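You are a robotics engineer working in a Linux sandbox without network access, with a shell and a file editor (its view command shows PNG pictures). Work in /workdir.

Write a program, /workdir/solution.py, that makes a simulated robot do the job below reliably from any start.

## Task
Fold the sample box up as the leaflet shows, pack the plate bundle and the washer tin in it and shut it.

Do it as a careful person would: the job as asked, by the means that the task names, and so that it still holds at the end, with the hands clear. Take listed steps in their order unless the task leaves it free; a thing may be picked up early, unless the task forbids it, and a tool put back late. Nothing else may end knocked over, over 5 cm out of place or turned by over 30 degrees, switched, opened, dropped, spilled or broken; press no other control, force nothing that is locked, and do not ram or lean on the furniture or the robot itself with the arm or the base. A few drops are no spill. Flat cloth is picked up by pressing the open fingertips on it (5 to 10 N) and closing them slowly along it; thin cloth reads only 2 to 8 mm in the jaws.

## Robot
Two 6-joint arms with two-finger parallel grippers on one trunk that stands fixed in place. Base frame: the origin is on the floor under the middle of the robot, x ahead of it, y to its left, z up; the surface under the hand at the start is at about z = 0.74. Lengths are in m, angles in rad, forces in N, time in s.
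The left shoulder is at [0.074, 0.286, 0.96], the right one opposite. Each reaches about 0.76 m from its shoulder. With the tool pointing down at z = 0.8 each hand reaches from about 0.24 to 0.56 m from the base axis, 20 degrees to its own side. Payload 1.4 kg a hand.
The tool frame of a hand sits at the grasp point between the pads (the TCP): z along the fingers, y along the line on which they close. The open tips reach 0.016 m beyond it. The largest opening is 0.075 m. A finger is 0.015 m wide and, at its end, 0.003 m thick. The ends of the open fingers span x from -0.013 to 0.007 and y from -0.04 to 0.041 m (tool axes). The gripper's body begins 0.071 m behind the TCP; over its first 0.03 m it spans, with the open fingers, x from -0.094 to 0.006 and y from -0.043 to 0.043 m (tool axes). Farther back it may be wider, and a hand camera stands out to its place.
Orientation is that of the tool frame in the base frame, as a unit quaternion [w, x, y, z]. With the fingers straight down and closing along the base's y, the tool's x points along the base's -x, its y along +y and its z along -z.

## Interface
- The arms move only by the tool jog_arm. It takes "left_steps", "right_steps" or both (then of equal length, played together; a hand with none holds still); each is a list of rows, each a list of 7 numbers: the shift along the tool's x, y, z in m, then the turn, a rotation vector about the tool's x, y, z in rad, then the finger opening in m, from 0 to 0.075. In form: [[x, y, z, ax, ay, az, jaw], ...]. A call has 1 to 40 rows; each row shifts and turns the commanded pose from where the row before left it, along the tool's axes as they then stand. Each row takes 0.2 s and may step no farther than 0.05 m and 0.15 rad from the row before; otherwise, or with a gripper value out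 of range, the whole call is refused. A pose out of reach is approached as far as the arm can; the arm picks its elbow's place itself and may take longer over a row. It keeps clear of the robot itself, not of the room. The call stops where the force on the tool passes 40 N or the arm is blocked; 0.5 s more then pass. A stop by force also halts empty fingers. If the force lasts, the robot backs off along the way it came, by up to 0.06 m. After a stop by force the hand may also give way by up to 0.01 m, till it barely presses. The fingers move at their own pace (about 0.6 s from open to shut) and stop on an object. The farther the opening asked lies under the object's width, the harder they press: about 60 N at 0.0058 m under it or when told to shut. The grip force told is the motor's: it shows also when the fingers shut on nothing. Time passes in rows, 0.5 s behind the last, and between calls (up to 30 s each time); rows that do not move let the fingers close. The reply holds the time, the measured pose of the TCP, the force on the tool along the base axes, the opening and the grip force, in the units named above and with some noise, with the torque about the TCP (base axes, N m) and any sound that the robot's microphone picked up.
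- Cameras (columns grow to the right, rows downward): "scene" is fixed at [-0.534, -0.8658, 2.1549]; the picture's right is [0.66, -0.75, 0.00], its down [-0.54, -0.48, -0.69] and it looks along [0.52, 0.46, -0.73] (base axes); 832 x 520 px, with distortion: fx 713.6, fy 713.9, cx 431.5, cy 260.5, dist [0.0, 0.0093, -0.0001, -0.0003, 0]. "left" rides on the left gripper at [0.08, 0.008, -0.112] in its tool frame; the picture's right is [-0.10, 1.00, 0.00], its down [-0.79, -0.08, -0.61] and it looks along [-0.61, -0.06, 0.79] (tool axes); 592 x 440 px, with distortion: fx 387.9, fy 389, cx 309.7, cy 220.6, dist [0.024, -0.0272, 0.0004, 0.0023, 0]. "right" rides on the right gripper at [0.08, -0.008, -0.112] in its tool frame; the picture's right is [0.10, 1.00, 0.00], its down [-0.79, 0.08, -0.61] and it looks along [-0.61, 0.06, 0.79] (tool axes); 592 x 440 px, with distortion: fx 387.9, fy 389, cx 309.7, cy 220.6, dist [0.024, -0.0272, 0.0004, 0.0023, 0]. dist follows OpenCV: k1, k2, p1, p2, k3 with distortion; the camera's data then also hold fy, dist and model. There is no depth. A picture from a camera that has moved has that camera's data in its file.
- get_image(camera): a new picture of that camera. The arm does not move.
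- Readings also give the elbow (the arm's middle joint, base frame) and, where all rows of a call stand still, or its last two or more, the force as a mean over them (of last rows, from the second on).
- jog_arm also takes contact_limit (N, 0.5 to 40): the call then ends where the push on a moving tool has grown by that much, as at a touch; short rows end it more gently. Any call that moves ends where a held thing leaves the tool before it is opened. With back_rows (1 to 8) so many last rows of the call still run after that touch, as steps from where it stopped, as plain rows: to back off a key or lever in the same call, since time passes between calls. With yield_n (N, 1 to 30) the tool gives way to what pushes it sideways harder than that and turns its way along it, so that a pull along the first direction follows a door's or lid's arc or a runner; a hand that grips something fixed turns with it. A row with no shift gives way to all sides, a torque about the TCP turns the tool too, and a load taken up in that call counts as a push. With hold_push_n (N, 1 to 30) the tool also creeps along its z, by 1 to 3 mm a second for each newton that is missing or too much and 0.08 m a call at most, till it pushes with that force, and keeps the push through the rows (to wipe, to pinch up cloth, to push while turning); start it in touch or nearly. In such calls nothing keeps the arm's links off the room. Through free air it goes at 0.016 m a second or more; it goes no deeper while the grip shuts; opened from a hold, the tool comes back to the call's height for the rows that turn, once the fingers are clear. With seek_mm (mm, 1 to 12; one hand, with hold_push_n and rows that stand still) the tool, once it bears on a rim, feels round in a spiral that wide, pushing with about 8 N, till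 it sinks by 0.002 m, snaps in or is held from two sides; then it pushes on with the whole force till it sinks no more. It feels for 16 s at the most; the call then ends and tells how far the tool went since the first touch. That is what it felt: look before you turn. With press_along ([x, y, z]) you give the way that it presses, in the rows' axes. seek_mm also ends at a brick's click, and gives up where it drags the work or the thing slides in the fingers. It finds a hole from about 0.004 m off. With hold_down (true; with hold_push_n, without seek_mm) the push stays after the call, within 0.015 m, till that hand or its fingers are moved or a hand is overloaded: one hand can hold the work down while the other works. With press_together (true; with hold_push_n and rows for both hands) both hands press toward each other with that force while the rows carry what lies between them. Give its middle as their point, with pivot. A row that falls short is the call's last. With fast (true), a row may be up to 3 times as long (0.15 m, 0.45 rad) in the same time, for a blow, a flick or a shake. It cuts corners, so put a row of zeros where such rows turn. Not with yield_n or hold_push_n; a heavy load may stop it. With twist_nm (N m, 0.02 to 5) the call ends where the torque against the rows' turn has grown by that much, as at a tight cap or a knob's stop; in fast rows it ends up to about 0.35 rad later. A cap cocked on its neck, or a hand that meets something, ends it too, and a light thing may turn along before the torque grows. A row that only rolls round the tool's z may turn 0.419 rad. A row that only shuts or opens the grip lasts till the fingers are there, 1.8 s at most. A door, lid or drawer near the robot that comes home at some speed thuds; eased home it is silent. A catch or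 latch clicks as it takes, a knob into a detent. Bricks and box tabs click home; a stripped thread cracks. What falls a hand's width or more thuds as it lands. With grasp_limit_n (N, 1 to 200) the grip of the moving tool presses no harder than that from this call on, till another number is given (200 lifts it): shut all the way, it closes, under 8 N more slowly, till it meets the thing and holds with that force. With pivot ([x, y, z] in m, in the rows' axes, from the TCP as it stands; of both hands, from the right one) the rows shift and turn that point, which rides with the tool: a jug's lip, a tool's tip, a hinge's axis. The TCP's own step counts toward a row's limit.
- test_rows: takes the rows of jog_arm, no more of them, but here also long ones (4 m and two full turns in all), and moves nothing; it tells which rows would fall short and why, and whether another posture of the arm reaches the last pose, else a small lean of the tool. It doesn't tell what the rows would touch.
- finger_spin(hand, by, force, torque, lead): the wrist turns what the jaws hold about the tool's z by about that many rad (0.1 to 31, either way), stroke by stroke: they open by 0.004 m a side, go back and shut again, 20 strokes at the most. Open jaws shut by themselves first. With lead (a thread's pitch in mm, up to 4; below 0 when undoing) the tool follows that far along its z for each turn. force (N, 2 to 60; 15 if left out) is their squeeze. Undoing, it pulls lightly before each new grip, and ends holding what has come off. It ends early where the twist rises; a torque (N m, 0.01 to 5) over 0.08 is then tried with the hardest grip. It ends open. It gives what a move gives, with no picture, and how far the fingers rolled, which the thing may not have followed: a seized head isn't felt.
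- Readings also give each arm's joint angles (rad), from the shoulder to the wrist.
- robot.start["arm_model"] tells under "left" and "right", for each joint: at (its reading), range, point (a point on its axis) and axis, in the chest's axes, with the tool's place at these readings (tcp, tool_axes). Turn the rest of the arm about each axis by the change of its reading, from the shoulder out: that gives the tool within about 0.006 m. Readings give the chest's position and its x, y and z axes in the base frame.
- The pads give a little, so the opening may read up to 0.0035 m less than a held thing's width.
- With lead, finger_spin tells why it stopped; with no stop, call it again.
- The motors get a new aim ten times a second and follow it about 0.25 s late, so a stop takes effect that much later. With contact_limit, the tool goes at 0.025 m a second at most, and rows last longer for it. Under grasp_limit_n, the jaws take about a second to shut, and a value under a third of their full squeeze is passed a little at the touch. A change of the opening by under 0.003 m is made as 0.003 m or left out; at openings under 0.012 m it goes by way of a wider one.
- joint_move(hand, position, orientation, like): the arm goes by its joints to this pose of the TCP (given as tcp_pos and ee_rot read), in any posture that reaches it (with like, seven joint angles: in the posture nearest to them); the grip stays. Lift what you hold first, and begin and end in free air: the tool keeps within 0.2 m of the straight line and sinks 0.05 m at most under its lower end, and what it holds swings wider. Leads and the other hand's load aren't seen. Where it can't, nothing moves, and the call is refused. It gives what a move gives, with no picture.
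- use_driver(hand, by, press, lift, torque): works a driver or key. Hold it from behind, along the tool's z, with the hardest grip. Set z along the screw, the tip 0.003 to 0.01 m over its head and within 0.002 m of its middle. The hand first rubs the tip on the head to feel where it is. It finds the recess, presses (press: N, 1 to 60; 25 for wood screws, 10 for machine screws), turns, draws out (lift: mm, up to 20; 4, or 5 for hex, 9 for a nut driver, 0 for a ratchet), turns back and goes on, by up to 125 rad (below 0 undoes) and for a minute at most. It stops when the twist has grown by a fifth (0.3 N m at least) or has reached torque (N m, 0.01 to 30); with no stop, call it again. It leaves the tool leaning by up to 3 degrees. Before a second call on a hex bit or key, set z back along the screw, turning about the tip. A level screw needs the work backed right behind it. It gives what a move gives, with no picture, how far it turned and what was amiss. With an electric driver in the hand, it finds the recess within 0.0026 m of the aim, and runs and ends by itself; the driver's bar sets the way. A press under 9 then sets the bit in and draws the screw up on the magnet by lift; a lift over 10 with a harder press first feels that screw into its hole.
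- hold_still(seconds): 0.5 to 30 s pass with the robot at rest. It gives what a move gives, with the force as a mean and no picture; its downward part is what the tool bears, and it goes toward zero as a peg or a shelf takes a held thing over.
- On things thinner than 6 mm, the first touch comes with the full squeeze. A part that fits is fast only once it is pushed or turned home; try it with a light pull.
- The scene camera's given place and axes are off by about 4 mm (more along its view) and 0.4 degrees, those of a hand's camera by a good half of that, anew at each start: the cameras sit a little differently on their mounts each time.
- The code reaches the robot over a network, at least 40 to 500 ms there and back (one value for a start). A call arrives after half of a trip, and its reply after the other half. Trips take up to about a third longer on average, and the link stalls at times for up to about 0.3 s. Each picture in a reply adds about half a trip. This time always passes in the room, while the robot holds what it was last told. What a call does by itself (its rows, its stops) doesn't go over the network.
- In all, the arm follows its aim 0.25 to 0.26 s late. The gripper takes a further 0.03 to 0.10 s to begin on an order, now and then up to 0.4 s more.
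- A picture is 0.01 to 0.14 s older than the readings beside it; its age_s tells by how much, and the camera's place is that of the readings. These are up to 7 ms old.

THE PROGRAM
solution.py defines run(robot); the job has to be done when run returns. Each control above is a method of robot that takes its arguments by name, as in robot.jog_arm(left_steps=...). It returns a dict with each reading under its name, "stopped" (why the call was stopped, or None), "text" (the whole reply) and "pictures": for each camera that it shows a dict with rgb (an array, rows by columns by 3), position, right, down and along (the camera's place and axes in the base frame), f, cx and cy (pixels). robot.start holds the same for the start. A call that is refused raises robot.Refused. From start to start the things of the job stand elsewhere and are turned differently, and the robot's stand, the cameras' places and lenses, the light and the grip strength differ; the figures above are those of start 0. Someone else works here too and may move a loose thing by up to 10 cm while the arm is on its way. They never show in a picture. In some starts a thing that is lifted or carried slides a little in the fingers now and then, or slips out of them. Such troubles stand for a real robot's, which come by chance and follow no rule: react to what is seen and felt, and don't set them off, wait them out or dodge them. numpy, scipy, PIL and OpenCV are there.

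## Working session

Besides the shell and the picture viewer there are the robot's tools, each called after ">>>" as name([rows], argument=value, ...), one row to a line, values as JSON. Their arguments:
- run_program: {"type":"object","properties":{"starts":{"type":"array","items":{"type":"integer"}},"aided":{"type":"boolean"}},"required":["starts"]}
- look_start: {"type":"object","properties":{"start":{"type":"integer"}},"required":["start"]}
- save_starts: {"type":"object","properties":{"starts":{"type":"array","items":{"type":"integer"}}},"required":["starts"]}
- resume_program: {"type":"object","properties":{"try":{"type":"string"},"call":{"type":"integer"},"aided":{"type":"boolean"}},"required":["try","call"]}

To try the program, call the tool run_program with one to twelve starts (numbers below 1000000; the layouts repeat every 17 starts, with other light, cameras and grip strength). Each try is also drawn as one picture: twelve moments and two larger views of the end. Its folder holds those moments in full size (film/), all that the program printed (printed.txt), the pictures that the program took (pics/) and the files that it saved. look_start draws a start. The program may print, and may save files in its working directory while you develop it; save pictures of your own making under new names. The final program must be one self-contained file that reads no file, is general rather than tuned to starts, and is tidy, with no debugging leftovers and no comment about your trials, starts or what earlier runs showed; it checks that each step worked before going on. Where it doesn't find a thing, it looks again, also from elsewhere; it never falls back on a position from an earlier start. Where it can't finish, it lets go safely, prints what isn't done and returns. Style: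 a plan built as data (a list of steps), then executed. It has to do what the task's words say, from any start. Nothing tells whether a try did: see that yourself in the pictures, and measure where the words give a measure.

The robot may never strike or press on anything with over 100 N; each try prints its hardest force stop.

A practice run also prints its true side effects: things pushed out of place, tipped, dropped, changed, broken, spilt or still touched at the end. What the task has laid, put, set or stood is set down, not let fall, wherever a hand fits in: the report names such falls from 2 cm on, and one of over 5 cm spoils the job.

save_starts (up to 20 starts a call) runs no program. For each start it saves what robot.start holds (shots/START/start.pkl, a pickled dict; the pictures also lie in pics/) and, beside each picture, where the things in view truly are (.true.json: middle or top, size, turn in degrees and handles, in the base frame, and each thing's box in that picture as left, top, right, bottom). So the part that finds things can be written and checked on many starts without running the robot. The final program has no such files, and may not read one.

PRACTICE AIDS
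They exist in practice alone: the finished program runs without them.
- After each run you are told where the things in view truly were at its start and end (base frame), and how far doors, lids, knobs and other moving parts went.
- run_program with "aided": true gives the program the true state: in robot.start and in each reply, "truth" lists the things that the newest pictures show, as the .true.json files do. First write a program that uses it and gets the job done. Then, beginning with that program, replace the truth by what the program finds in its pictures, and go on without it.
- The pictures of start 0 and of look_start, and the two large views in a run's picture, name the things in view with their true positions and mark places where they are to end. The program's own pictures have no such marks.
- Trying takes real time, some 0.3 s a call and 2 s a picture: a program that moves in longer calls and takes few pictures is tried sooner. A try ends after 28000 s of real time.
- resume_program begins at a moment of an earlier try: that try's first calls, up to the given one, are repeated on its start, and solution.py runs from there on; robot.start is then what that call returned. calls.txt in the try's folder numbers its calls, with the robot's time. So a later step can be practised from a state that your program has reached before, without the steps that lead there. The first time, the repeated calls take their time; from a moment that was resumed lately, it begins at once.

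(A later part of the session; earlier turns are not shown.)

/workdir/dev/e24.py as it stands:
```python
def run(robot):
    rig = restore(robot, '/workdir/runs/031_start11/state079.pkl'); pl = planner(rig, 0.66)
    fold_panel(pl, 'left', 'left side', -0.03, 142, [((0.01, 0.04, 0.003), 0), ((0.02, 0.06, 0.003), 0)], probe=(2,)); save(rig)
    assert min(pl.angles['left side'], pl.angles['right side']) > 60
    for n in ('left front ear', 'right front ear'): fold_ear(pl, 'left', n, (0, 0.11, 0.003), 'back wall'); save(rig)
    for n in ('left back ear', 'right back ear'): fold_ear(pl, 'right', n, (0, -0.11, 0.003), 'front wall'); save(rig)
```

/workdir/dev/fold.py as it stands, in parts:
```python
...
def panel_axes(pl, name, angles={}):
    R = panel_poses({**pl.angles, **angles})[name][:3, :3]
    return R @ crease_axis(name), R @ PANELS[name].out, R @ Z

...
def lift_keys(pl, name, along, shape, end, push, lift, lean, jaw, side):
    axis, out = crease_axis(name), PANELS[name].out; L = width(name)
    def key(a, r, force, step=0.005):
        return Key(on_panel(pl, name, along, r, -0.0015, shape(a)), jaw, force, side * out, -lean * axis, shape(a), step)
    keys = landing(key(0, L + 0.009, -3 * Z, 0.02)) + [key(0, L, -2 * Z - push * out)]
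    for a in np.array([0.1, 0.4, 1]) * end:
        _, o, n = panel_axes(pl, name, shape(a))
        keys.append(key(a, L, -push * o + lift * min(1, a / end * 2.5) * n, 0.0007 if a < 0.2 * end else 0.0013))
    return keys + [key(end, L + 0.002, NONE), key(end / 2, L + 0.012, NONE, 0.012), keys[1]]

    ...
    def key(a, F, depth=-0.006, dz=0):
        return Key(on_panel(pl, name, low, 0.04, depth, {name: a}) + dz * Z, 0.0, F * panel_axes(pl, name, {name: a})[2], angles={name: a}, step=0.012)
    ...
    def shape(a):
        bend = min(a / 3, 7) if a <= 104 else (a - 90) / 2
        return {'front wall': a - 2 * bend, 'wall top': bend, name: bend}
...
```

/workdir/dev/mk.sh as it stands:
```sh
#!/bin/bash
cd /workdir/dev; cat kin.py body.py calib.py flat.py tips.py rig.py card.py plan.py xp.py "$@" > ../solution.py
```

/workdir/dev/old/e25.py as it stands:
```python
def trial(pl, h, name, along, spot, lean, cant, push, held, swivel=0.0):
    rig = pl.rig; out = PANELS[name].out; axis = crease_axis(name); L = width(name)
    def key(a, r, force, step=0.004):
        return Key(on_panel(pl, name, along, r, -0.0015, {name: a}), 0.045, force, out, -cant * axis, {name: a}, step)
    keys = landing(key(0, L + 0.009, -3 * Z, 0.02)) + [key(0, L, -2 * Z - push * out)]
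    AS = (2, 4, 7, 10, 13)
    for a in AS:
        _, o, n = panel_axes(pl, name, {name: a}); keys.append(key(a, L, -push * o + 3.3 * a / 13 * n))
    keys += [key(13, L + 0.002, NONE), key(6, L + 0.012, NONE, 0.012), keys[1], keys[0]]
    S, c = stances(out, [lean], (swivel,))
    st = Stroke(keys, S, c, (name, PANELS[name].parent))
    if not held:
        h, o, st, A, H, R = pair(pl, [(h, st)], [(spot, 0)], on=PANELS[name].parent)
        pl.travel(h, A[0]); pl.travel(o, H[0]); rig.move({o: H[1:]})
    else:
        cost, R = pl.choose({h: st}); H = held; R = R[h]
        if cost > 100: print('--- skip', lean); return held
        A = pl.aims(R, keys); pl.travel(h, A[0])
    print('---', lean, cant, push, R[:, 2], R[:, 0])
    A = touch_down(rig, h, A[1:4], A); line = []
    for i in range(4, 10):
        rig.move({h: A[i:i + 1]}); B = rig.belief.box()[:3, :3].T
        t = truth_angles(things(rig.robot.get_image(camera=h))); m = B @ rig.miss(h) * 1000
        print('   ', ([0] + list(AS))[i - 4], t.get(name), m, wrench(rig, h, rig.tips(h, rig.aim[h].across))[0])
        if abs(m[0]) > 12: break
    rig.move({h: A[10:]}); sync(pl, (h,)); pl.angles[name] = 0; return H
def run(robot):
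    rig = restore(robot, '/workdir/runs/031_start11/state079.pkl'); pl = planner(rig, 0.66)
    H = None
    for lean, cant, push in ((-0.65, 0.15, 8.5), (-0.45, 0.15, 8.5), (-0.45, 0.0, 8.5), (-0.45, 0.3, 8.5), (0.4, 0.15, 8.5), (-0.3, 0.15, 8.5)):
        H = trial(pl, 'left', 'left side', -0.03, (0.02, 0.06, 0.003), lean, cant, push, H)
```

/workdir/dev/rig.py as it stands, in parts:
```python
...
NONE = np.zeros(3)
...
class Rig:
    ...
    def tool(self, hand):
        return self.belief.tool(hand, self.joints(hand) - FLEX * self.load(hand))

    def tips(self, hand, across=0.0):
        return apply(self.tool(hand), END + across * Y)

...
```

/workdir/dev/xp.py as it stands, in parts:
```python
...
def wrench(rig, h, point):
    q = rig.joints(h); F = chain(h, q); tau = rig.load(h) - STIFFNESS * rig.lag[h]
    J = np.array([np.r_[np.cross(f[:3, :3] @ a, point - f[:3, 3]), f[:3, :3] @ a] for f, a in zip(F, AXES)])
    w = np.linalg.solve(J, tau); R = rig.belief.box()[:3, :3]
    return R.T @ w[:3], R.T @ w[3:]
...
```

>>> resume_program(try="031_start11", call=79, aided=true)

```text
start 11: the program ran to its end; ended at 280 s after 62 calls; force stops 0; side effects: sample box is still touched; picture: runs/033_start11/film.png
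truly, at the start (base frame, m): sample box middle [0.434, 0.087, 0.741], turned -180.0 degrees; plate bundle middle [0.375, -0.301, 0.748], turned -54.0 degrees; sample box inside top [0.434, 0.085, 0.743], turned -180.0 degrees; washer tin middle [0.567, -0.323, 0.748], turned -119.0 degrees; folded work shirt middle [0.49, 0.546, 0.769], turned -89.0 degrees; sample box inner wall middle [0.434, 0.257, 0.741], turned to -0.0 degrees (shut 90.0, open 0.0); sample box right front ear middle [0.32, 0.194, 0.741], turned to -0.0 degrees (shut 90.0, open 0.0); folded work shirt middle [0.507, 0.551, 0.749], turned -91.0 degrees; sample box wall top middle [0.434, 0.227, 0.741], turned to -0.0 degrees (shut 90.0, open 0.0); sample box front wall middle [0.434, 0.196, 0.741], turned to -0.0 degrees (shut 90.0, open 0.0); top tool cabinet drawer middle [-0.1, -0.717, 0.872], slid to 0.0 (shut 0.0, open 0.375); sample box lid flap middle [0.435, -0.226, 0.741], turned to 0.0 degrees (shut 90.0, open 0.0); sample box right side middle [0.32, 0.087, 0.741], turned to -0.0 degrees (shut 90.0, open 0.0); sample box left front ear middle [0.548, 0.195, 0.741], turned to -0.0 degrees (shut 90.0, open 0.0); second tool cabinet drawer middle [-0.1, -0.717, 0.779], slid to 0.0 (shut 0.0, open 0.375); sample box right lid wing middle [0.331, -0.13, 0.741], turned to 0.0 degrees (shut 90.0, open 0.0)
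truly, at the end (base frame, m): sample box middle [0.404, 0.088, 0.741], turned 179.0 degrees; plate bundle middle [0.375, -0.301, 0.748], turned -54.0 degrees; sample box inside top [0.404, 0.086, 0.743], turned 179.0 degrees; washer tin middle [0.567, -0.323, 0.748], turned -119.0 degrees; sample box back wall middle [0.403, -0.021, 0.741], turned to 0.1 degrees (shut 90.0, open 0.0); sample box right back ear middle [0.311, -0.018, 0.768], turned to -1.1 degrees (shut 90.0, open 0.0); sample box right side middle [0.313, 0.089, 0.769], turned to 80.2 degrees (shut 90.0, open 0.0); sample box left side middle [0.518, 0.087, 0.742], turned to 0.9 degrees (shut 90.0, open 0.0); sample box left front ear middle [0.52, 0.194, 0.742], turned to 0.0 degrees (shut 90.0, open 0.0); sample box left back ear middle [0.517, -0.021, 0.742], turned to 0.1 degrees (shut 90.0, open 0.0); sample box lid middle [0.401, -0.125, 0.742], turned to -0.1 degrees (shut 90.0, open 0.0); sample box front wall middle [0.406, 0.197, 0.742], turned to -0.0 degrees (shut 90.0, open 0.0); sample box right lid wing middle [0.298, -0.127, 0.742], turned to 0.1 degrees (shut 90.0, open 0.0); sample box right front ear middle [0.314, 0.197, 0.769], turned to -1.1 degrees (shut 90.0, open 0.0); sample box wall top middle [0.406, 0.228, 0.742], turned to -0.0 degrees (shut 90.0, open 0.0); sample box left lid wing middle [0.505, -0.13, 0.742], turned to 0.2 degrees (shut 90.0, open 0.0)
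truly, parts that move: sample box inner wall turns from 90 (shut) to 0 (open) degrees: -0 at the start, -0 to -0 on the way, -0 at the end; sample box right front ear turns from 90 (shut) to 0 (open) degrees: -0 at the start, -1.2 to -0 on the way, -1.1 at the end; sample box wall top turns from 90 (shut) to 0 (open) degrees: -0 at the start, -0 to -0 on the way, -0 at the end; sample box front wall turns from 90 (shut) to 0 (open) degrees: -0 at the start, -0 to -0 on the way, -0 at the end; top tool cabinet drawer slides from 0 (shut) to 375 (open) mm: 0 at the start, 0 to 0 on the way, 0 at the end; sample box lid flap turns from 90 (shut) to 0 (open) degrees: 0 at the start, 0 to 0 on the way, 0 at the end; sample box right side turns from 90 (shut) to 0 (open) degrees: -0 at the start, -0 to 80.3 on the way, 80.2 at the end; sample box left front ear turns from 90 (shut) to 0 (open) degrees: -0 at the start, -0 to -0 on the way, 0 at the end
pair left cost 0.85 [ 0.   0.6 -0.8] [ 0.  -0.8 -0.6] hold [20. 60.  3.] [ 0. -0. -1.] [-0.8  0.5 -0. ] time 0.3
--- -0.65 0.15 8.5 [ 0.   0.6 -0.8] [ 0.  -0.8 -0.6]
  down l 0.7
    0 0.1 [-1.   0.6  0.7] [13.9 -0.7 -1.9]
    2 1.0 [-0.7  0.4 -1.3] [20.4 -1.   0.5]
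    4 3.4 [-1.   0.5 -0.2] [23.7 -1.3  0.2]
    7 5.3 [-0.8  0.4 -1.6] [19.5 -1.   1. ]
    10 7.9 [-0.8  0.3 -1.8] [2.3 0.3 1.8]
    13 11.5 [-0.6  0.5 -1.3] [-12.    1.2   2.3]
  #97  {'rs': 80.3} moved [-0.6 -0.1  0.3] tilt 0
--- -0.45 0.15 8.5 [ 0.   0.4 -0.9] [ 0.  -0.9 -0.4]
  down l -1.0
    0 0.0 [-0.9  0.5  1. ] [28.5 -4.3 -2.8]
    2 2.7 [-0.9  0.4  1.8] [10.2 -0.7 -0.5]
    4 3.0 [-1.   0.2  0.2] [ 9.6 -0.5  0.3]
    7 3.5 [-1.2  0.2 -1.9] [-12.2   3.9   2.2]
    10 6.4 [-1.5  0.2 -2.1] [-7.5  3.   2.5]
    13 9.5 [-1.4  0.  -1.9] [-11.6   4.    3. ]
  #113  {'rs': 80.3} moved [-0.7  0.3  0.2] tilt 0
--- -0.45 0.0 8.5 [ 0.   0.4 -0.9] [ 0.  -0.9 -0.4]
  down l 2.5
    0 0.7 [0.6 1.4 0.6] [ 2.6  0.7 -1.7]
    2 2.4 [0.5 0.8 0. ] [2.8 1.1 0.3]
    4 3.2 [ 0.7  1.  -1.2] [1.1 1.1 0.9]
    7 0.5 [53.5  0.5 -5.6] [ 3.3 -1.5 -2.5]
  #125  {'rs': 80.3} moved [-0.4  0.1  0.1] tilt 0
--- skip -0.45
--- 0.4 0.15 8.5 [ 0.   0.4 -0.9] [0.  0.9 0.4]
  down l -0.6
    0 0.4 [0.7 0.4 0.8] [15.2 -0.4 -2. ]
    2 1.7 [ 1.2 -0.4 -0.5] [9.9 0.2 0.3]
    4 1.7 [ 0.8 -0.4 -1.8] [14.1 -0.1  1.1]
    7 3.1 [ 0.6 -0.2 -3.1] [15.9 -0.4  1.9]
    10 6.4 [ 0.7 -0.3 -3.4] [9.6 0.1 2.1]
    13 10.5 [ 0.8 -0.5 -1.9] [-2.2  0.7  1.6]
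  #141  {'rs': 80.2} moved [-0.5  0.3  0.2] tilt 0
--- skip -0.3
```

```bash
cd /workdir/dev; mv e25.py old/
python3 - <<'E'
s=open('fold.py').read()
old=s[s.index("    for a in np.linspace(0, end, 4)[1:]:"):s.index("    return keys + [key(end, L + 0.002")]
new='''    for a in np.array([0.1, 0.4, 1]) * end:
        _, o, n = panel_axes(pl, name, shape(a))
        keys.append(key(a, L, -push * o + lift * min(1, a / end * 2.5) * n, 0.0007 if a < 0.2 * end else 0.0013))
'''
s=s.replace(old,new)
open('fold.py','w').write(s)
E
./mk.sh fold.py ops.py e24.py
```

```text
(no output)
```

>>> resume_program(try="031_start11", call=79, aided=true)

```text
start 11: the program crashed; ended at 271 s after 31 calls; force stops 0; side effects: sample box is still touched; sample box back is still touched; picture: runs/034_start11/film.png
truly, at the start (base frame, m): sample box middle [0.434, 0.087, 0.741], turned -180.0 degrees; plate bundle middle [0.375, -0.301, 0.748], turned -54.0 degrees; sample box inside top [0.434, 0.085, 0.743], turned -180.0 degrees; washer tin middle [0.567, -0.323, 0.748], turned -119.0 degrees; folded work shirt middle [0.49, 0.546, 0.769], turned -89.0 degrees; sample box inner wall middle [0.434, 0.257, 0.741], turned to -0.0 degrees (shut 90.0, open 0.0); sample box right front ear middle [0.32, 0.194, 0.741], turned to -0.0 degrees (shut 90.0, open 0.0); folded work shirt middle [0.507, 0.551, 0.749], turned -91.0 degrees; sample box wall top middle [0.434, 0.227, 0.741], turned to -0.0 degrees (shut 90.0, open 0.0); sample box front wall middle [0.434, 0.196, 0.741], turned to -0.0 degrees (shut 90.0, open 0.0); top tool cabinet drawer middle [-0.1, -0.717, 0.872], slid to 0.0 (shut 0.0, open 0.375); sample box lid flap middle [0.435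, -0.226, 0.741], turned to 0.0 degrees (shut 90.0, open 0.0); sample box right side middle [0.32, 0.087, 0.741], turned to -0.0 degrees (shut 90.0, open 0.0); sample box left front ear middle [0.548, 0.195, 0.741], turned to -0.0 degrees (shut 90.0, open 0.0); second tool cabinet drawer middle [-0.1, -0.717, 0.779], slid to 0.0 (shut 0.0, open 0.375); sample box right lid wing middle [0.331, -0.13, 0.741], turned to 0.0 degrees (shut 90.0, open 0.0)
truly, at the end (base frame, m): sample box middle [0.399, 0.088, 0.741], turned -179.0 degrees; plate bundle middle [0.375, -0.301, 0.748], turned -54.0 degrees; sample box inside top [0.399, 0.087, 0.743], turned -179.0 degrees; washer tin middle [0.567, -0.323, 0.748], turned -119.0 degrees; sample box left side middle [0.513, 0.091, 0.742], turned to 0.1 degrees (shut 90.0, open 0.0); sample box back wall middle [0.402, -0.021, 0.741], turned to 0.1 degrees (shut 90.0, open 0.0); sample box left front ear middle [0.511, 0.198, 0.742], turned to 0.0 degrees (shut 90.0, open 0.0); sample box right back ear middle [0.31, -0.021, 0.768], turned to -1.1 degrees (shut 90.0, open 0.0); sample box right side middle [0.308, 0.086, 0.769], turned to 80.2 degrees (shut 90.0, open 0.0); sample box left back ear middle [0.516, -0.017, 0.742], turned to 0.1 degrees (shut 90.0, open 0.0); sample box lid middle [0.404, -0.125, 0.742], turned to -0.1 degrees (shut 90.0, open 0.0); sample box front wall middle [0.397, 0.197, 0.742], turned to -0.0 degrees (shut 90.0, open 0.0); sample box wall top middle [0.396, 0.228, 0.742], turned to -0.0 degrees (shut 90.0, open 0.0); sample box right lid wing middle [0.301, -0.131, 0.742], turned to 0.1 degrees (shut 90.0, open 0.0); sample box right front ear middle [0.305, 0.194, 0.769], turned to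 -1.1 degrees (shut 90.0, open 0.0); sample box inner wall middle [0.396, 0.259, 0.742], turned to -0.0 degrees (shut 90.0, open 0.0)
truly, parts that move: sample box inner wall turns from 90 (shut) to 0 (open) degrees: -0 at the start, -0 to -0 on the way, -0 at the end; sample box right front ear turns from 90 (shut) to 0 (open) degrees: -0 at the start, -1.2 to -0 on the way, -1.1 at the end; sample box wall top turns from 90 (shut) to 0 (open) degrees: -0 at the start, -0 to -0 on the way, -0 at the end; sample box front wall turns from 90 (shut) to 0 (open) degrees: -0 at the start, -0 to -0 on the way, -0 at the end; top tool cabinet drawer slides from 0 (shut) to 375 (open) mm: 0 at the start, 0 to 0 on the way, 0 at the end; sample box lid flap turns from 90 (shut) to 0 (open) degrees: 0 at the start, 0 to 0 on the way, 0 at the end; sample box right side turns from 90 (shut) to 0 (open) degrees: -0 at the start, -0 to 80.3 on the way, 80.2 at the end; sample box left front ear turns from 90 (shut) to 0 (open) degrees: -0 at the start, -0 to -0 on the way, 0 at the end
--- left side
pair left cost 0.57 [-0.1  0.6 -0.8] [ 0.1 -0.8 -0.6] hold [20. 60.  3.] [ 0.1 -0.1 -1. ] [ 0.7 -0.7  0.2] time 2.5
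  207s hold r aim [20.  60.   4.6] miss [1.2 0.4 0.2] F [ 1.2 -0.6 23.8] w 50.0 lag 94mm 14deg
  down l -0.3
  212s edge l aim [-141.8  -30.     0.9] miss [-0.4  1.3  1.9] F [-9.  -0.2  1.1] w 45.9 lag 63mm 15deg
  219s up l aim [-132.1  -30.    33.7] miss [ 69.2  -5.7 -19.4] F [-2.2  0.2 -0.7] w 45.2 lag 6mm 1deg
  #87  {'rs': 80.3} moved [-2.9  0.2  1.3] tilt 0
  #89 lifted {'rs': 80.3} moved [ 0.1 -0.  -0. ] tilt 0
  down l 1.1
  228s edge l aim [-141.8  -30.     2.3] miss [-0.1  1.4  0.5] F [-8.8 -0.4  2.1] w 45.9 lag 63mm 15deg
  235s up l aim [-132.1  -30.    35.1] miss [ 71.8  -5.  -21.2] F [-0.1 -0.  -0.1] w 45.2 lag 5mm 0deg
  #94  {'rs': 80.2} moved [-1.4  0.1  0.4] tilt 0
  #96 lifted {'rs': 80.2} moved [ 0.   0.1 -0. ] tilt 0
  down l 0.2
  244s edge l aim [-141.8  -30.     1.4] miss [-0.2  1.9  1.6] F [-8.6  0.6  2.3] w 45.9 lag 63mm 15deg
  251s up l aim [-132.1  -30.    34.2] miss [ 68.4  -7.7 -23. ] F [-0.3  0.4 -1.1] w 45.2 lag 8mm 1deg
  #101  {'rs': 80.2} moved [-1.6  0.3  0.7] tilt 0
  #103 lifted {'rs': 80.2} moved [0. 0. 0.] tilt 0
  down l 0.1
  260s edge l aim [-141.8  -30.     1.3] miss [0.5 2.2 1. ] F [-5.5 -0.5  3. ] w 45.7 lag 63mm 15deg
  267s up l aim [-132.1  -30.    34.1] miss [ 70.6  -7.5 -22.2] F [-0.1  0.4  0. ] w 45.2 lag 7mm 0deg
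  #108  {'rs': 80.2} moved [-1.4  0.3  0.7] tilt 0
  #110 lifted {'rs': 80.2} moved [0. 0. 0.] tilt 0
Traceback (most recent call last):
  File "solution.py", line 990, in run
    fold_panel(pl, 'left', 'left side', -0.03, 142, [((0.01, 0.04, 0.003), 0), ((0.02, 0.06, 0.003), 0)], probe=(2,)); save(rig)
    ~~~~~~~~~~^^^^^^^^^^^^^^^^^^^^^^^^^^^^^^^^^^^^^^^^^^^^^^^^^^^^^^^^^^^^^^^^^^^^^^^^^^^^^^^^^^^^^^^^^^^^^^^^^^^^^^^
  File "solution.py", line 973, in fold_panel
    if flat: crack(pl, h, name, st, n, R); A = pl.aims(R, st.keys)
             ~~~~~^^^^^^^^^^^^^^^^^^^^^^^
  File "solution.py", line 966, in crack
    raise Failure('no lift')
<run_path>.Failure: no lift
```

```bash
cd /workdir/dev; cp old/e25.py e26.py; python3 - <<'E'
s=open('e26.py').read()
s=s.replace("held, swivel=0.0):","held, swivel=0.0, jaw=0.045, AS=(3, 7, 13)):").replace("    AS = (2, 4, 7, 10, 13)\n","").replace("0.045, force","jaw, force")
s=s.replace("3.3 * a / 13 * n","3.3 * min(1, a / 13) * n").replace("key(13, L + 0.002, NONE), key(6,","key(AS[-1], L + 0.002, NONE), key(AS[-1] / 2,")
s=s.replace("range(4, 10)","range(4, 5 + len(AS))").replace("A[10:]","A[5 + len(AS):]")
s=s.replace("wrench(rig, h, rig.tips(h, rig.aim[h].across))[0])","'axes', (B @ rig.tool(h)[:3, :3]).T.ravel() * 100, '#%d' % rig.robot.n)")
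s=s.replace("print('---', lean, cant, push, R[:, 2], R[:, 0])","print('---', lean, cant, push, swivel, jaw, rig.q[h])")
s=s[:s.index("    for lean, cant, push in")]+'''    for lean, cant, push, swivel, jaw in ((-0.7, 0.15, 8.5, 0.1, 0.045), (-0.7, 0.15, 8.5, -0.1, 0.045), (-0.7, 0.15, 8.5, 0.1, 0.07), (-0.7, 0.15, 8.5, -0.1, 0.07)):
        H = trial(pl, 'left', 'left side', -0.03, (0.02, 0.06, 0.003), lean, cant, push, H, swivel, jaw)
    trial(pl, 'left', 'left side', -0.03, (0.02, 0.06, 0.003), -0.6, 0.2, 8.5, H, 0, 0.07, (3, 7, 13, 18, 24, 30, 36))
'''
open('e26.py','w').write(s)
E
./mk.sh fold.py ops.py e26.py
```

```text
(no output)
```

>>> resume_program(try="031_start11", call=79, aided=true)

```text
start 11: the program ran to its end; ended at 288 s after 68 calls; force stops 0; side effects: sample box is still touched; picture: runs/035_start11/film.png
truly, at the start (base frame, m): sample box middle [0.434, 0.087, 0.741], turned -180.0 degrees; plate bundle middle [0.375, -0.301, 0.748], turned -54.0 degrees; sample box inside top [0.434, 0.085, 0.743], turned -180.0 degrees; washer tin middle [0.567, -0.323, 0.748], turned -119.0 degrees; folded work shirt middle [0.49, 0.546, 0.769], turned -89.0 degrees; sample box inner wall middle [0.434, 0.257, 0.741], turned to -0.0 degrees (shut 90.0, open 0.0); sample box right front ear middle [0.32, 0.194, 0.741], turned to -0.0 degrees (shut 90.0, open 0.0); folded work shirt middle [0.507, 0.551, 0.749], turned -91.0 degrees; sample box wall top middle [0.434, 0.227, 0.741], turned to -0.0 degrees (shut 90.0, open 0.0); sample box front wall middle [0.434, 0.196, 0.741], turned to -0.0 degrees (shut 90.0, open 0.0); top tool cabinet drawer middle [-0.1, -0.717, 0.872], slid to 0.0 (shut 0.0, open 0.375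); sample box lid flap middle [0.435, -0.226, 0.741], turned to 0.0 degrees (shut 90.0, open 0.0); sample box right side middle [0.32, 0.087, 0.741], turned to -0.0 degrees (shut 90.0, open 0.0); sample box left front ear middle [0.548, 0.195, 0.741], turned to -0.0 degrees (shut 90.0, open 0.0); second tool cabinet drawer middle [-0.1, -0.717, 0.779], slid to 0.0 (shut 0.0, open 0.375); sample box right lid wing middle [0.331, -0.13, 0.741], turned to 0.0 degrees (shut 90.0, open 0.0)
truly, at the end (base frame, m): sample box middle [0.403, 0.089, 0.741], turned 180.0 degrees; plate bundle middle [0.375, -0.301, 0.748], turned -54.0 degrees; sample box inside top [0.403, 0.087, 0.743], turned 180.0 degrees; washer tin middle [0.567, -0.323, 0.748], turned -119.0 degrees; sample box back wall middle [0.403, -0.021, 0.742], turned to 0.2 degrees (shut 90.0, open 0.0); sample box right back ear middle [0.311, -0.018, 0.768], turned to -1.1 degrees (shut 90.0, open 0.0); sample box right side middle [0.312, 0.089, 0.769], turned to 80.2 degrees (shut 90.0, open 0.0); sample box left side middle [0.518, 0.088, 0.742], turned to 0.1 degrees (shut 90.0, open 0.0); sample box left front ear middle [0.518, 0.195, 0.742], turned to 0.0 degrees (shut 90.0, open 0.0); sample box left back ear middle [0.517, -0.02, 0.742], turned to 0.1 degrees (shut 90.0, open 0.0); sample box lid middle [0.402, -0.125, 0.742], turned to -0.2 degrees (shut 90.0, open 0.0); sample box front wall middle [0.404, 0.198, 0.742], turned to 0.0 degrees (shut 90.0, open 0.0); sample box right lid wing middle [0.299, -0.127, 0.742], turned to 0.1 degrees (shut 90.0, open 0.0); sample box right front ear middle [0.312, 0.197, 0.769], turned to -1.1 degrees (shut 90.0, open 0.0); sample box wall top middle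 [0.404, 0.229, 0.742], turned to -0.0 degrees (shut 90.0, open 0.0); sample box left lid wing middle [0.505, -0.129, 0.742], turned to 0.2 degrees (shut 90.0, open 0.0)
truly, parts that move: sample box inner wall turns from 90 (shut) to 0 (open) degrees: -0 at the start, -0 to -0 on the way, -0 at the end; sample box right front ear turns from 90 (shut) to 0 (open) degrees: -0 at the start, -1.2 to -0 on the way, -1.1 at the end; sample box wall top turns from 90 (shut) to 0 (open) degrees: -0 at the start, -0 to -0 on the way, -0 at the end; sample box front wall turns from 90 (shut) to 0 (open) degrees: -0 at the start, -0 to -0 on the way, 0 at the end; top tool cabinet drawer slides from 0 (shut) to 375 (open) mm: 0 at the start, 0 to 0 on the way, 0 at the end; sample box lid flap turns from 90 (shut) to 0 (open) degrees: 0 at the start, 0 to 0 on the way, 0 at the end; sample box right side turns from 90 (shut) to 0 (open) degrees: -0 at the start, -0 to 80.3 on the way, 80.2 at the end; sample box left front ear turns from 90 (shut) to 0 (open) degrees: -0 at the start, -0 to -0 on the way, 0 at the end
 3.5 [-0.9  1.  -1.9] axes [ 16.8 -75.8 -63.  -98.4  -9.6 -14.8   5.2  64.5 -76.2] #89
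    13 9.4 [-0.9  0.5 -2.1] axes [ 16.6 -75.9 -63.  -98.5  -9.4 -14.7   5.2  64.4 -76.3] #91
  #93  {'rs': 80.3} moved [-0.3 -0.1  0.2] tilt 0
--- -0.7 0.15 8.5 -0.1 0.045 [-0.2  1.2  0.5  1.4 -0.8  1.5]
  down l 0.5
    0 0.6 [-0.4  2.1 -0.3] axes [  1.5 -75.7 -65.3 -98.4  10.6 -14.6  18.   64.5 -74.3] #97
    3 3.2 [-0.9  2.6  0.5] axes [  1.5 -75.6 -65.4 -98.4  10.3 -14.2  17.5  64.6 -74.3] #99
    7 6.2 [-0.3  1.6 -1.7] axes [  1.5 -75.8 -65.3 -98.4  10.4 -14.3  17.6  64.4 -74.4] #101
    13 11.2 [-1.1  1.4 -2. ] axes [  1.  -75.7 -65.4 -98.5  10.5 -13.7  17.2  64.5 -74.4] #103
  #105  {'rs': 80.3} moved [-0.8  0.3  0.2] tilt 0
--- -0.7 0.15 8.5 0.1 0.07 [-0.2  0.9  1.1  1.  -0.7  1.3]
  down l 0.7
    0 0.3 [0.  0.5 1.2] axes [ 17.9 -75.7 -62.8 -98.2 -10.4 -15.5   5.2  64.5 -76.3] #109
    3 0.9 [-0.2  0.4 -1.4] axes [ 17.5 -76.  -62.6 -98.3 -10.2 -15.1   5.   64.2 -76.5] #111
    7 3.1 [-0.2  0.7 -2.7] axes [ 17.8 -75.9 -62.6 -98.3 -10.5 -15.3   5.1  64.3 -76.4] #113
    13 9.2 [-0.6  0.2 -2.8] axes [ 17.2 -75.8 -62.9 -98.4 -10.2 -14.6   4.7  64.4 -76.4] #115
  #117  {'rs': 80.3} moved [-0.6  0.1  0.2] tilt 0
--- -0.7 0.15 8.5 -0.1 0.07 [-0.2  1.1  0.8  1.3 -0.8  1.5]
  down l -0.4
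    0 0.4 [-0.1  2.3  1.1] axes [  1.6 -75.8 -65.2 -98.4  10.5 -14.6  17.9  64.4 -74.4] #121
    3 1.7 [-0.7  2.1 -1. ] axes [  1.6 -75.8 -65.2 -98.4  10.3 -14.3  17.5  64.4 -74.5] #123
    7 6.4 [-0.9  2.2  0.9] axes [  1.5 -75.8 -65.2 -98.5  10.1 -14.   17.2  64.4 -74.5] #125
    13 9.7 [-1.   1.7 -2. ] axes [  1.5 -75.9 -65.1 -98.5  10.3 -14.2  17.5  64.3 -74.5] #127
  #129  {'rs': 80.2} moved [-0.4  0.3  0.1] tilt 0
--- -0.6 0.2 8.5 0 0.07 [-0.2  1.1  0.7  1.3 -0.7  1.4]
  down l -0.3
    0 0.2 [-1.1  0.6  1.7] axes [ 10.5 -82.1 -56.1 -98.2   0.3 -18.9  15.7  57.1 -80.6] #133
    3 0.4 [-1.2  0.2 -1.2] axes [ 10.4 -82.2 -56.  -98.2   0.3 -18.7  15.5  56.9 -80.7] #135
    7 3.9 [-1.   0.1 -1.6] axes [ 10.6 -82.2 -55.9 -98.2   0.1 -18.7  15.4  56.9 -80.8] #137
    13 11.3 [-0.6 -0.2 -1.2] axes [ 10.7 -82.2 -55.9 -98.2   0.1 -19.   15.6  56.9 -80.7] #139
    18 12.3 [-2.  -0.3 -4.3] axes [ 10.2 -82.4 -55.7 -98.3   0.4 -18.5  15.5  56.6 -80.9] #141
    24 13.4 [-3.6 -0.6 -8.3] axes [  9.9 -82.6 -55.4 -98.4   0.3 -18.   15.1  56.3 -81.2] #143
    30 0.0 [ 56.9  -7.8 -13.8] axes [ 22.8 -85.1 -47.3 -91.5  -2.1 -40.3  33.3  52.5 -78.3] #145
  #147  {'rs': 80.2} moved [-0.9  0.5  0.5] tilt 0
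```

```bash
cd /workdir; ls dev/old; grep -v '^ *$' runs/029_start11/printed.txt | cut -c1-220 | head -50; cat dev/old/e21.py; grep -n "def pinch" -A22 runs/029_start11/solution.py | cut -c1-260
```

```text
a7.pkl
a7.py
a7b.py
base.py
blank.py
body.py
e1.py
e10.py
e11.py
e12.py
e13.py
e14.py
e15.py
e16.py
e17.py
e18.py
e19.py
e2.py
e20.py
e21.py
e22.py
e23.py
e25.py
e3.py
e4.py
e5.py
e6.py
e7.py
e8.py
e9.py
fold1.py
kin.py
plan1.py
s1.py
t1.py
t2.py
drag cost 0.00
  #31 dragged {} moved [-34.    0.4  -0.5] tilt 0
  left [-2.8  1.4  0.5]
== saved call 31
--- left side
pair left cost 0.61 [ 0.   0.5 -0.9] [0.  0.9 0.5] hold [10. 40.  3.] [ 0.2 -0.2 -1. ] [ 0.7 -0.7  0.3] time 0.8
  96s hold r aim [10.  40.   3.9] miss [2.7 0.4 1.9] F [ 0.9 -1.7 22. ] w 49.8 lag 98mm 14deg
  down l 3.2
  106s shut l aim [-71.8 -30.    7.6] miss [-4.9 -1.8 -1.3] F [-1.1  0.1 14.7] w 49.1 lag 75mm 12deg
  110s pinched l aim [-71.8 -30.    7.6] miss [ 6.  -0.8 -7.6] F [-0.8  0.7 12.8] w 24.1 lag 76mm 14deg
  #39  {} moved [-0.  -0.1  0. ] tilt 0
  #41 lifted {} moved [-0.   0.1  0. ] tilt 0
  down l 2.7
  117s  l aim [-140.5  -29.9    4.1] miss [0.2 2.9 0.4] F [-6.4  0.8  3.1] w 44.9 lag 31mm 7deg
  #44 want 6 {} moved [-0.  0.  0.] tilt 0
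  119s  l aim [-130.8  -29.9   27.7] miss [26.6  5.  -4. ] F [-0.5 -0.4  0.4] w 44.5 lag 7mm 0deg
  #46 want 35 {} moved [ 0.  0. -0.] tilt 0
  122s  l aim [-94.6 -29.9  47.2] miss [24.6  3.  -3.8] F [-2.1  0.7 -0.6] w 36.6 lag 4mm 0deg
  #48 want 81 {} moved [ 0. -0. -0.] tilt 0
  125s  l aim [-54.1 -29.9  32.9] miss [ 24.7  -6.8 -19.4] F [ 0.  -0.2 -0.2] w 19.6 lag 4mm 1deg
  #50 want 142 {} moved [ 0.  0. -0.] tilt 0
  #52 held {} moved [0. 0. 0.] tilt 0
  #56 free {} moved [ 0.  0. -0.] tilt 0
== saved call 56
--- right side
pair left cost 0.20 [ 0.   0.4 -0.9] [0.1 0.9 0.4] hold [-10.  40.   3.] [-0.2 -0.1 -1. ] [ 0.8  0.6 -0.2] time 3.0
  155s hold r aim [-10.   40.    3.6] miss [ 1.3  2.  -0.9] F [-0.4 -0.7 23.7] w 50.0 lag 94mm 12deg
  down l 3.8
  165s shut l aim [ 71.8 -30.    8. ] miss [2.2 0.5 0.8] F [ 0.  -0.1 15.9] w 71.1 lag 64mm 15deg
  169s pinched l aim [ 71.8 -30.    8. ] miss [-11.3  -0.9  -6.4] F [-1.1  3.8 13.3] w 33.8 lag 49mm 12deg
  #64  {} moved [-0.   0.1 -0. ] tilt 0
  #66 lifted {} moved [ 0.  0. -0.] tilt 0
  down l -1.3
  176s  l aim [140.5 -29.9  -0.2] miss [ 6.1 -3.4 -1.2] F [ 8.6 -3.1  8.4] w 45.4 lag 35mm 6deg
  #69 want 6 {} moved [ 0.  -0.2 -0. ] tilt 0
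  179s  l aim [130.8 -30.   23.4] miss [14.4 -3.7 -5.5] F [ 6.4  0.3 -2.9] w 45.6 lag 57mm 11deg
  #71 want 35 {'rs': 15.5} moved [ 0.1  0.  -0. ] tilt 0
  182s  l aim [ 94.7 -30.   42.9] miss [43.1 -5.  -8.9] F [ 9.9 -0.6  1.1] w 36.9 lag 69mm 14deg
  #73 want 81 {'rs': 34.8} moved [ 1.  -0.1 -0.3] tilt 0
  185s  l aim [ 55.4 -29.8  28.6] miss [77.5 -9.8 -2.6] F [10.5 -0.5  4.1] w 20.6 lag 83mm 18deg
  #75 want 142 {'rs': 23.1} moved [ 8.8 -0.7 -2.8] tilt 0
  #77 held {'rs': 22.6} moved [ 1.2 -0.  -0.4] tilt 0
  #81 free {'rs': 15.0} moved [-0.1 -0.  -0. ] tilt 0
== saved call 81
def run(robot):
    rig = restore(robot, '/workdir/runs/021_start11/state026.pkl'); pl = planner(rig, 0.66)
    drag(pl, (0.395, 0.09, rig.belief.x[2])); save(rig)
    fold_panel(pl, 'left', 'left side', -0.03, 142, [((0.01, 0.04, 0.003), 0)], probe=(0, 2, 5)); save(rig)
    fold_panel(pl, 'left', 'right side', 0.03, 142, [((-0.01, 0.04, 0.003), 0)], probe=(0, 2, 5)); save(rig)
873:def pinch_keys(pl, name, along, end=30):
874-    p, L = PANELS[name], width(name); inner = min(0.07 - L, 0.02)
875-    foot = on_panel(pl, name, along, -inner, CARD / 2, {name: 0})
876-    def key(angle, force, lift=0.0):
877-        a = np.radians(angle)
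878-        return Key(foot + lift * Z, inner + L + 0.005, -force * Z, -p.out, (np.arctan2(L * np.sin(a), inner + L * np.cos(a)) - 0.075) * crease_axis(name), {name: angle})
879-    return [key(0, 0, 0.06), key(0, 0, 0.006), key(0, 8), key(0, 16), key(end / 2, 16), key(end, 16)]
880-
881-def panel_stroke(pl, name, along, end, start=None):
882-    shape = lambda a: {name: a}; T = MOMENT / width(name)
883-    keys = sweep_keys(pl, name, along, shape, [start or 6] + list(np.linspace(20, end, 9)), T, 0.2, ([60, 120], [0.045, 0.02]), 1)
884-    first = pinch_keys(pl, name, along)
885-    return Stroke(first + keys[1:], *stances(PANELS[name].out, LEANS, (-0.1, 0, 0.1)), (name, PANELS[name].parent)), len(first)
886-
887-def ear_stroke(pl, name, end=175):
888-    axis, out, normal = panel_axes(pl, name, {name: 0}); low = 0.004 * np.sign(axis[2])
889-    def key(a, F, depth=-0.006, dz=0):
890-        return Key(on_panel(pl, name, low, 0.04, depth, {name: a}) + dz * Z, 0.0, F * panel_axes(pl, name, {name: a})[2], angles={name: a})
891-    a0 = min(pl.angles[name], 90)
892-    keys = [key(a0, 0, -0.022, 0.05), key(a0, 0, -0.022)] + [key(a, 1.5) for a in np.linspace(a0 + 15, end - 10, 7)] + [key(end, 3)]
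893-    keys += [key(end - 20, 0), key(end - 25, 0, dz=0.05)]
894-    return Stroke(keys, *stances(X, [-0.45, -0.3, -0.15, 0, 0.15, 0.3, 0.45], np.arange(0, 3.1, 0.26), [-0.3, -0.15, 0, 0.15, 0.3]), (name, PANELS[name].parent))
895-
```

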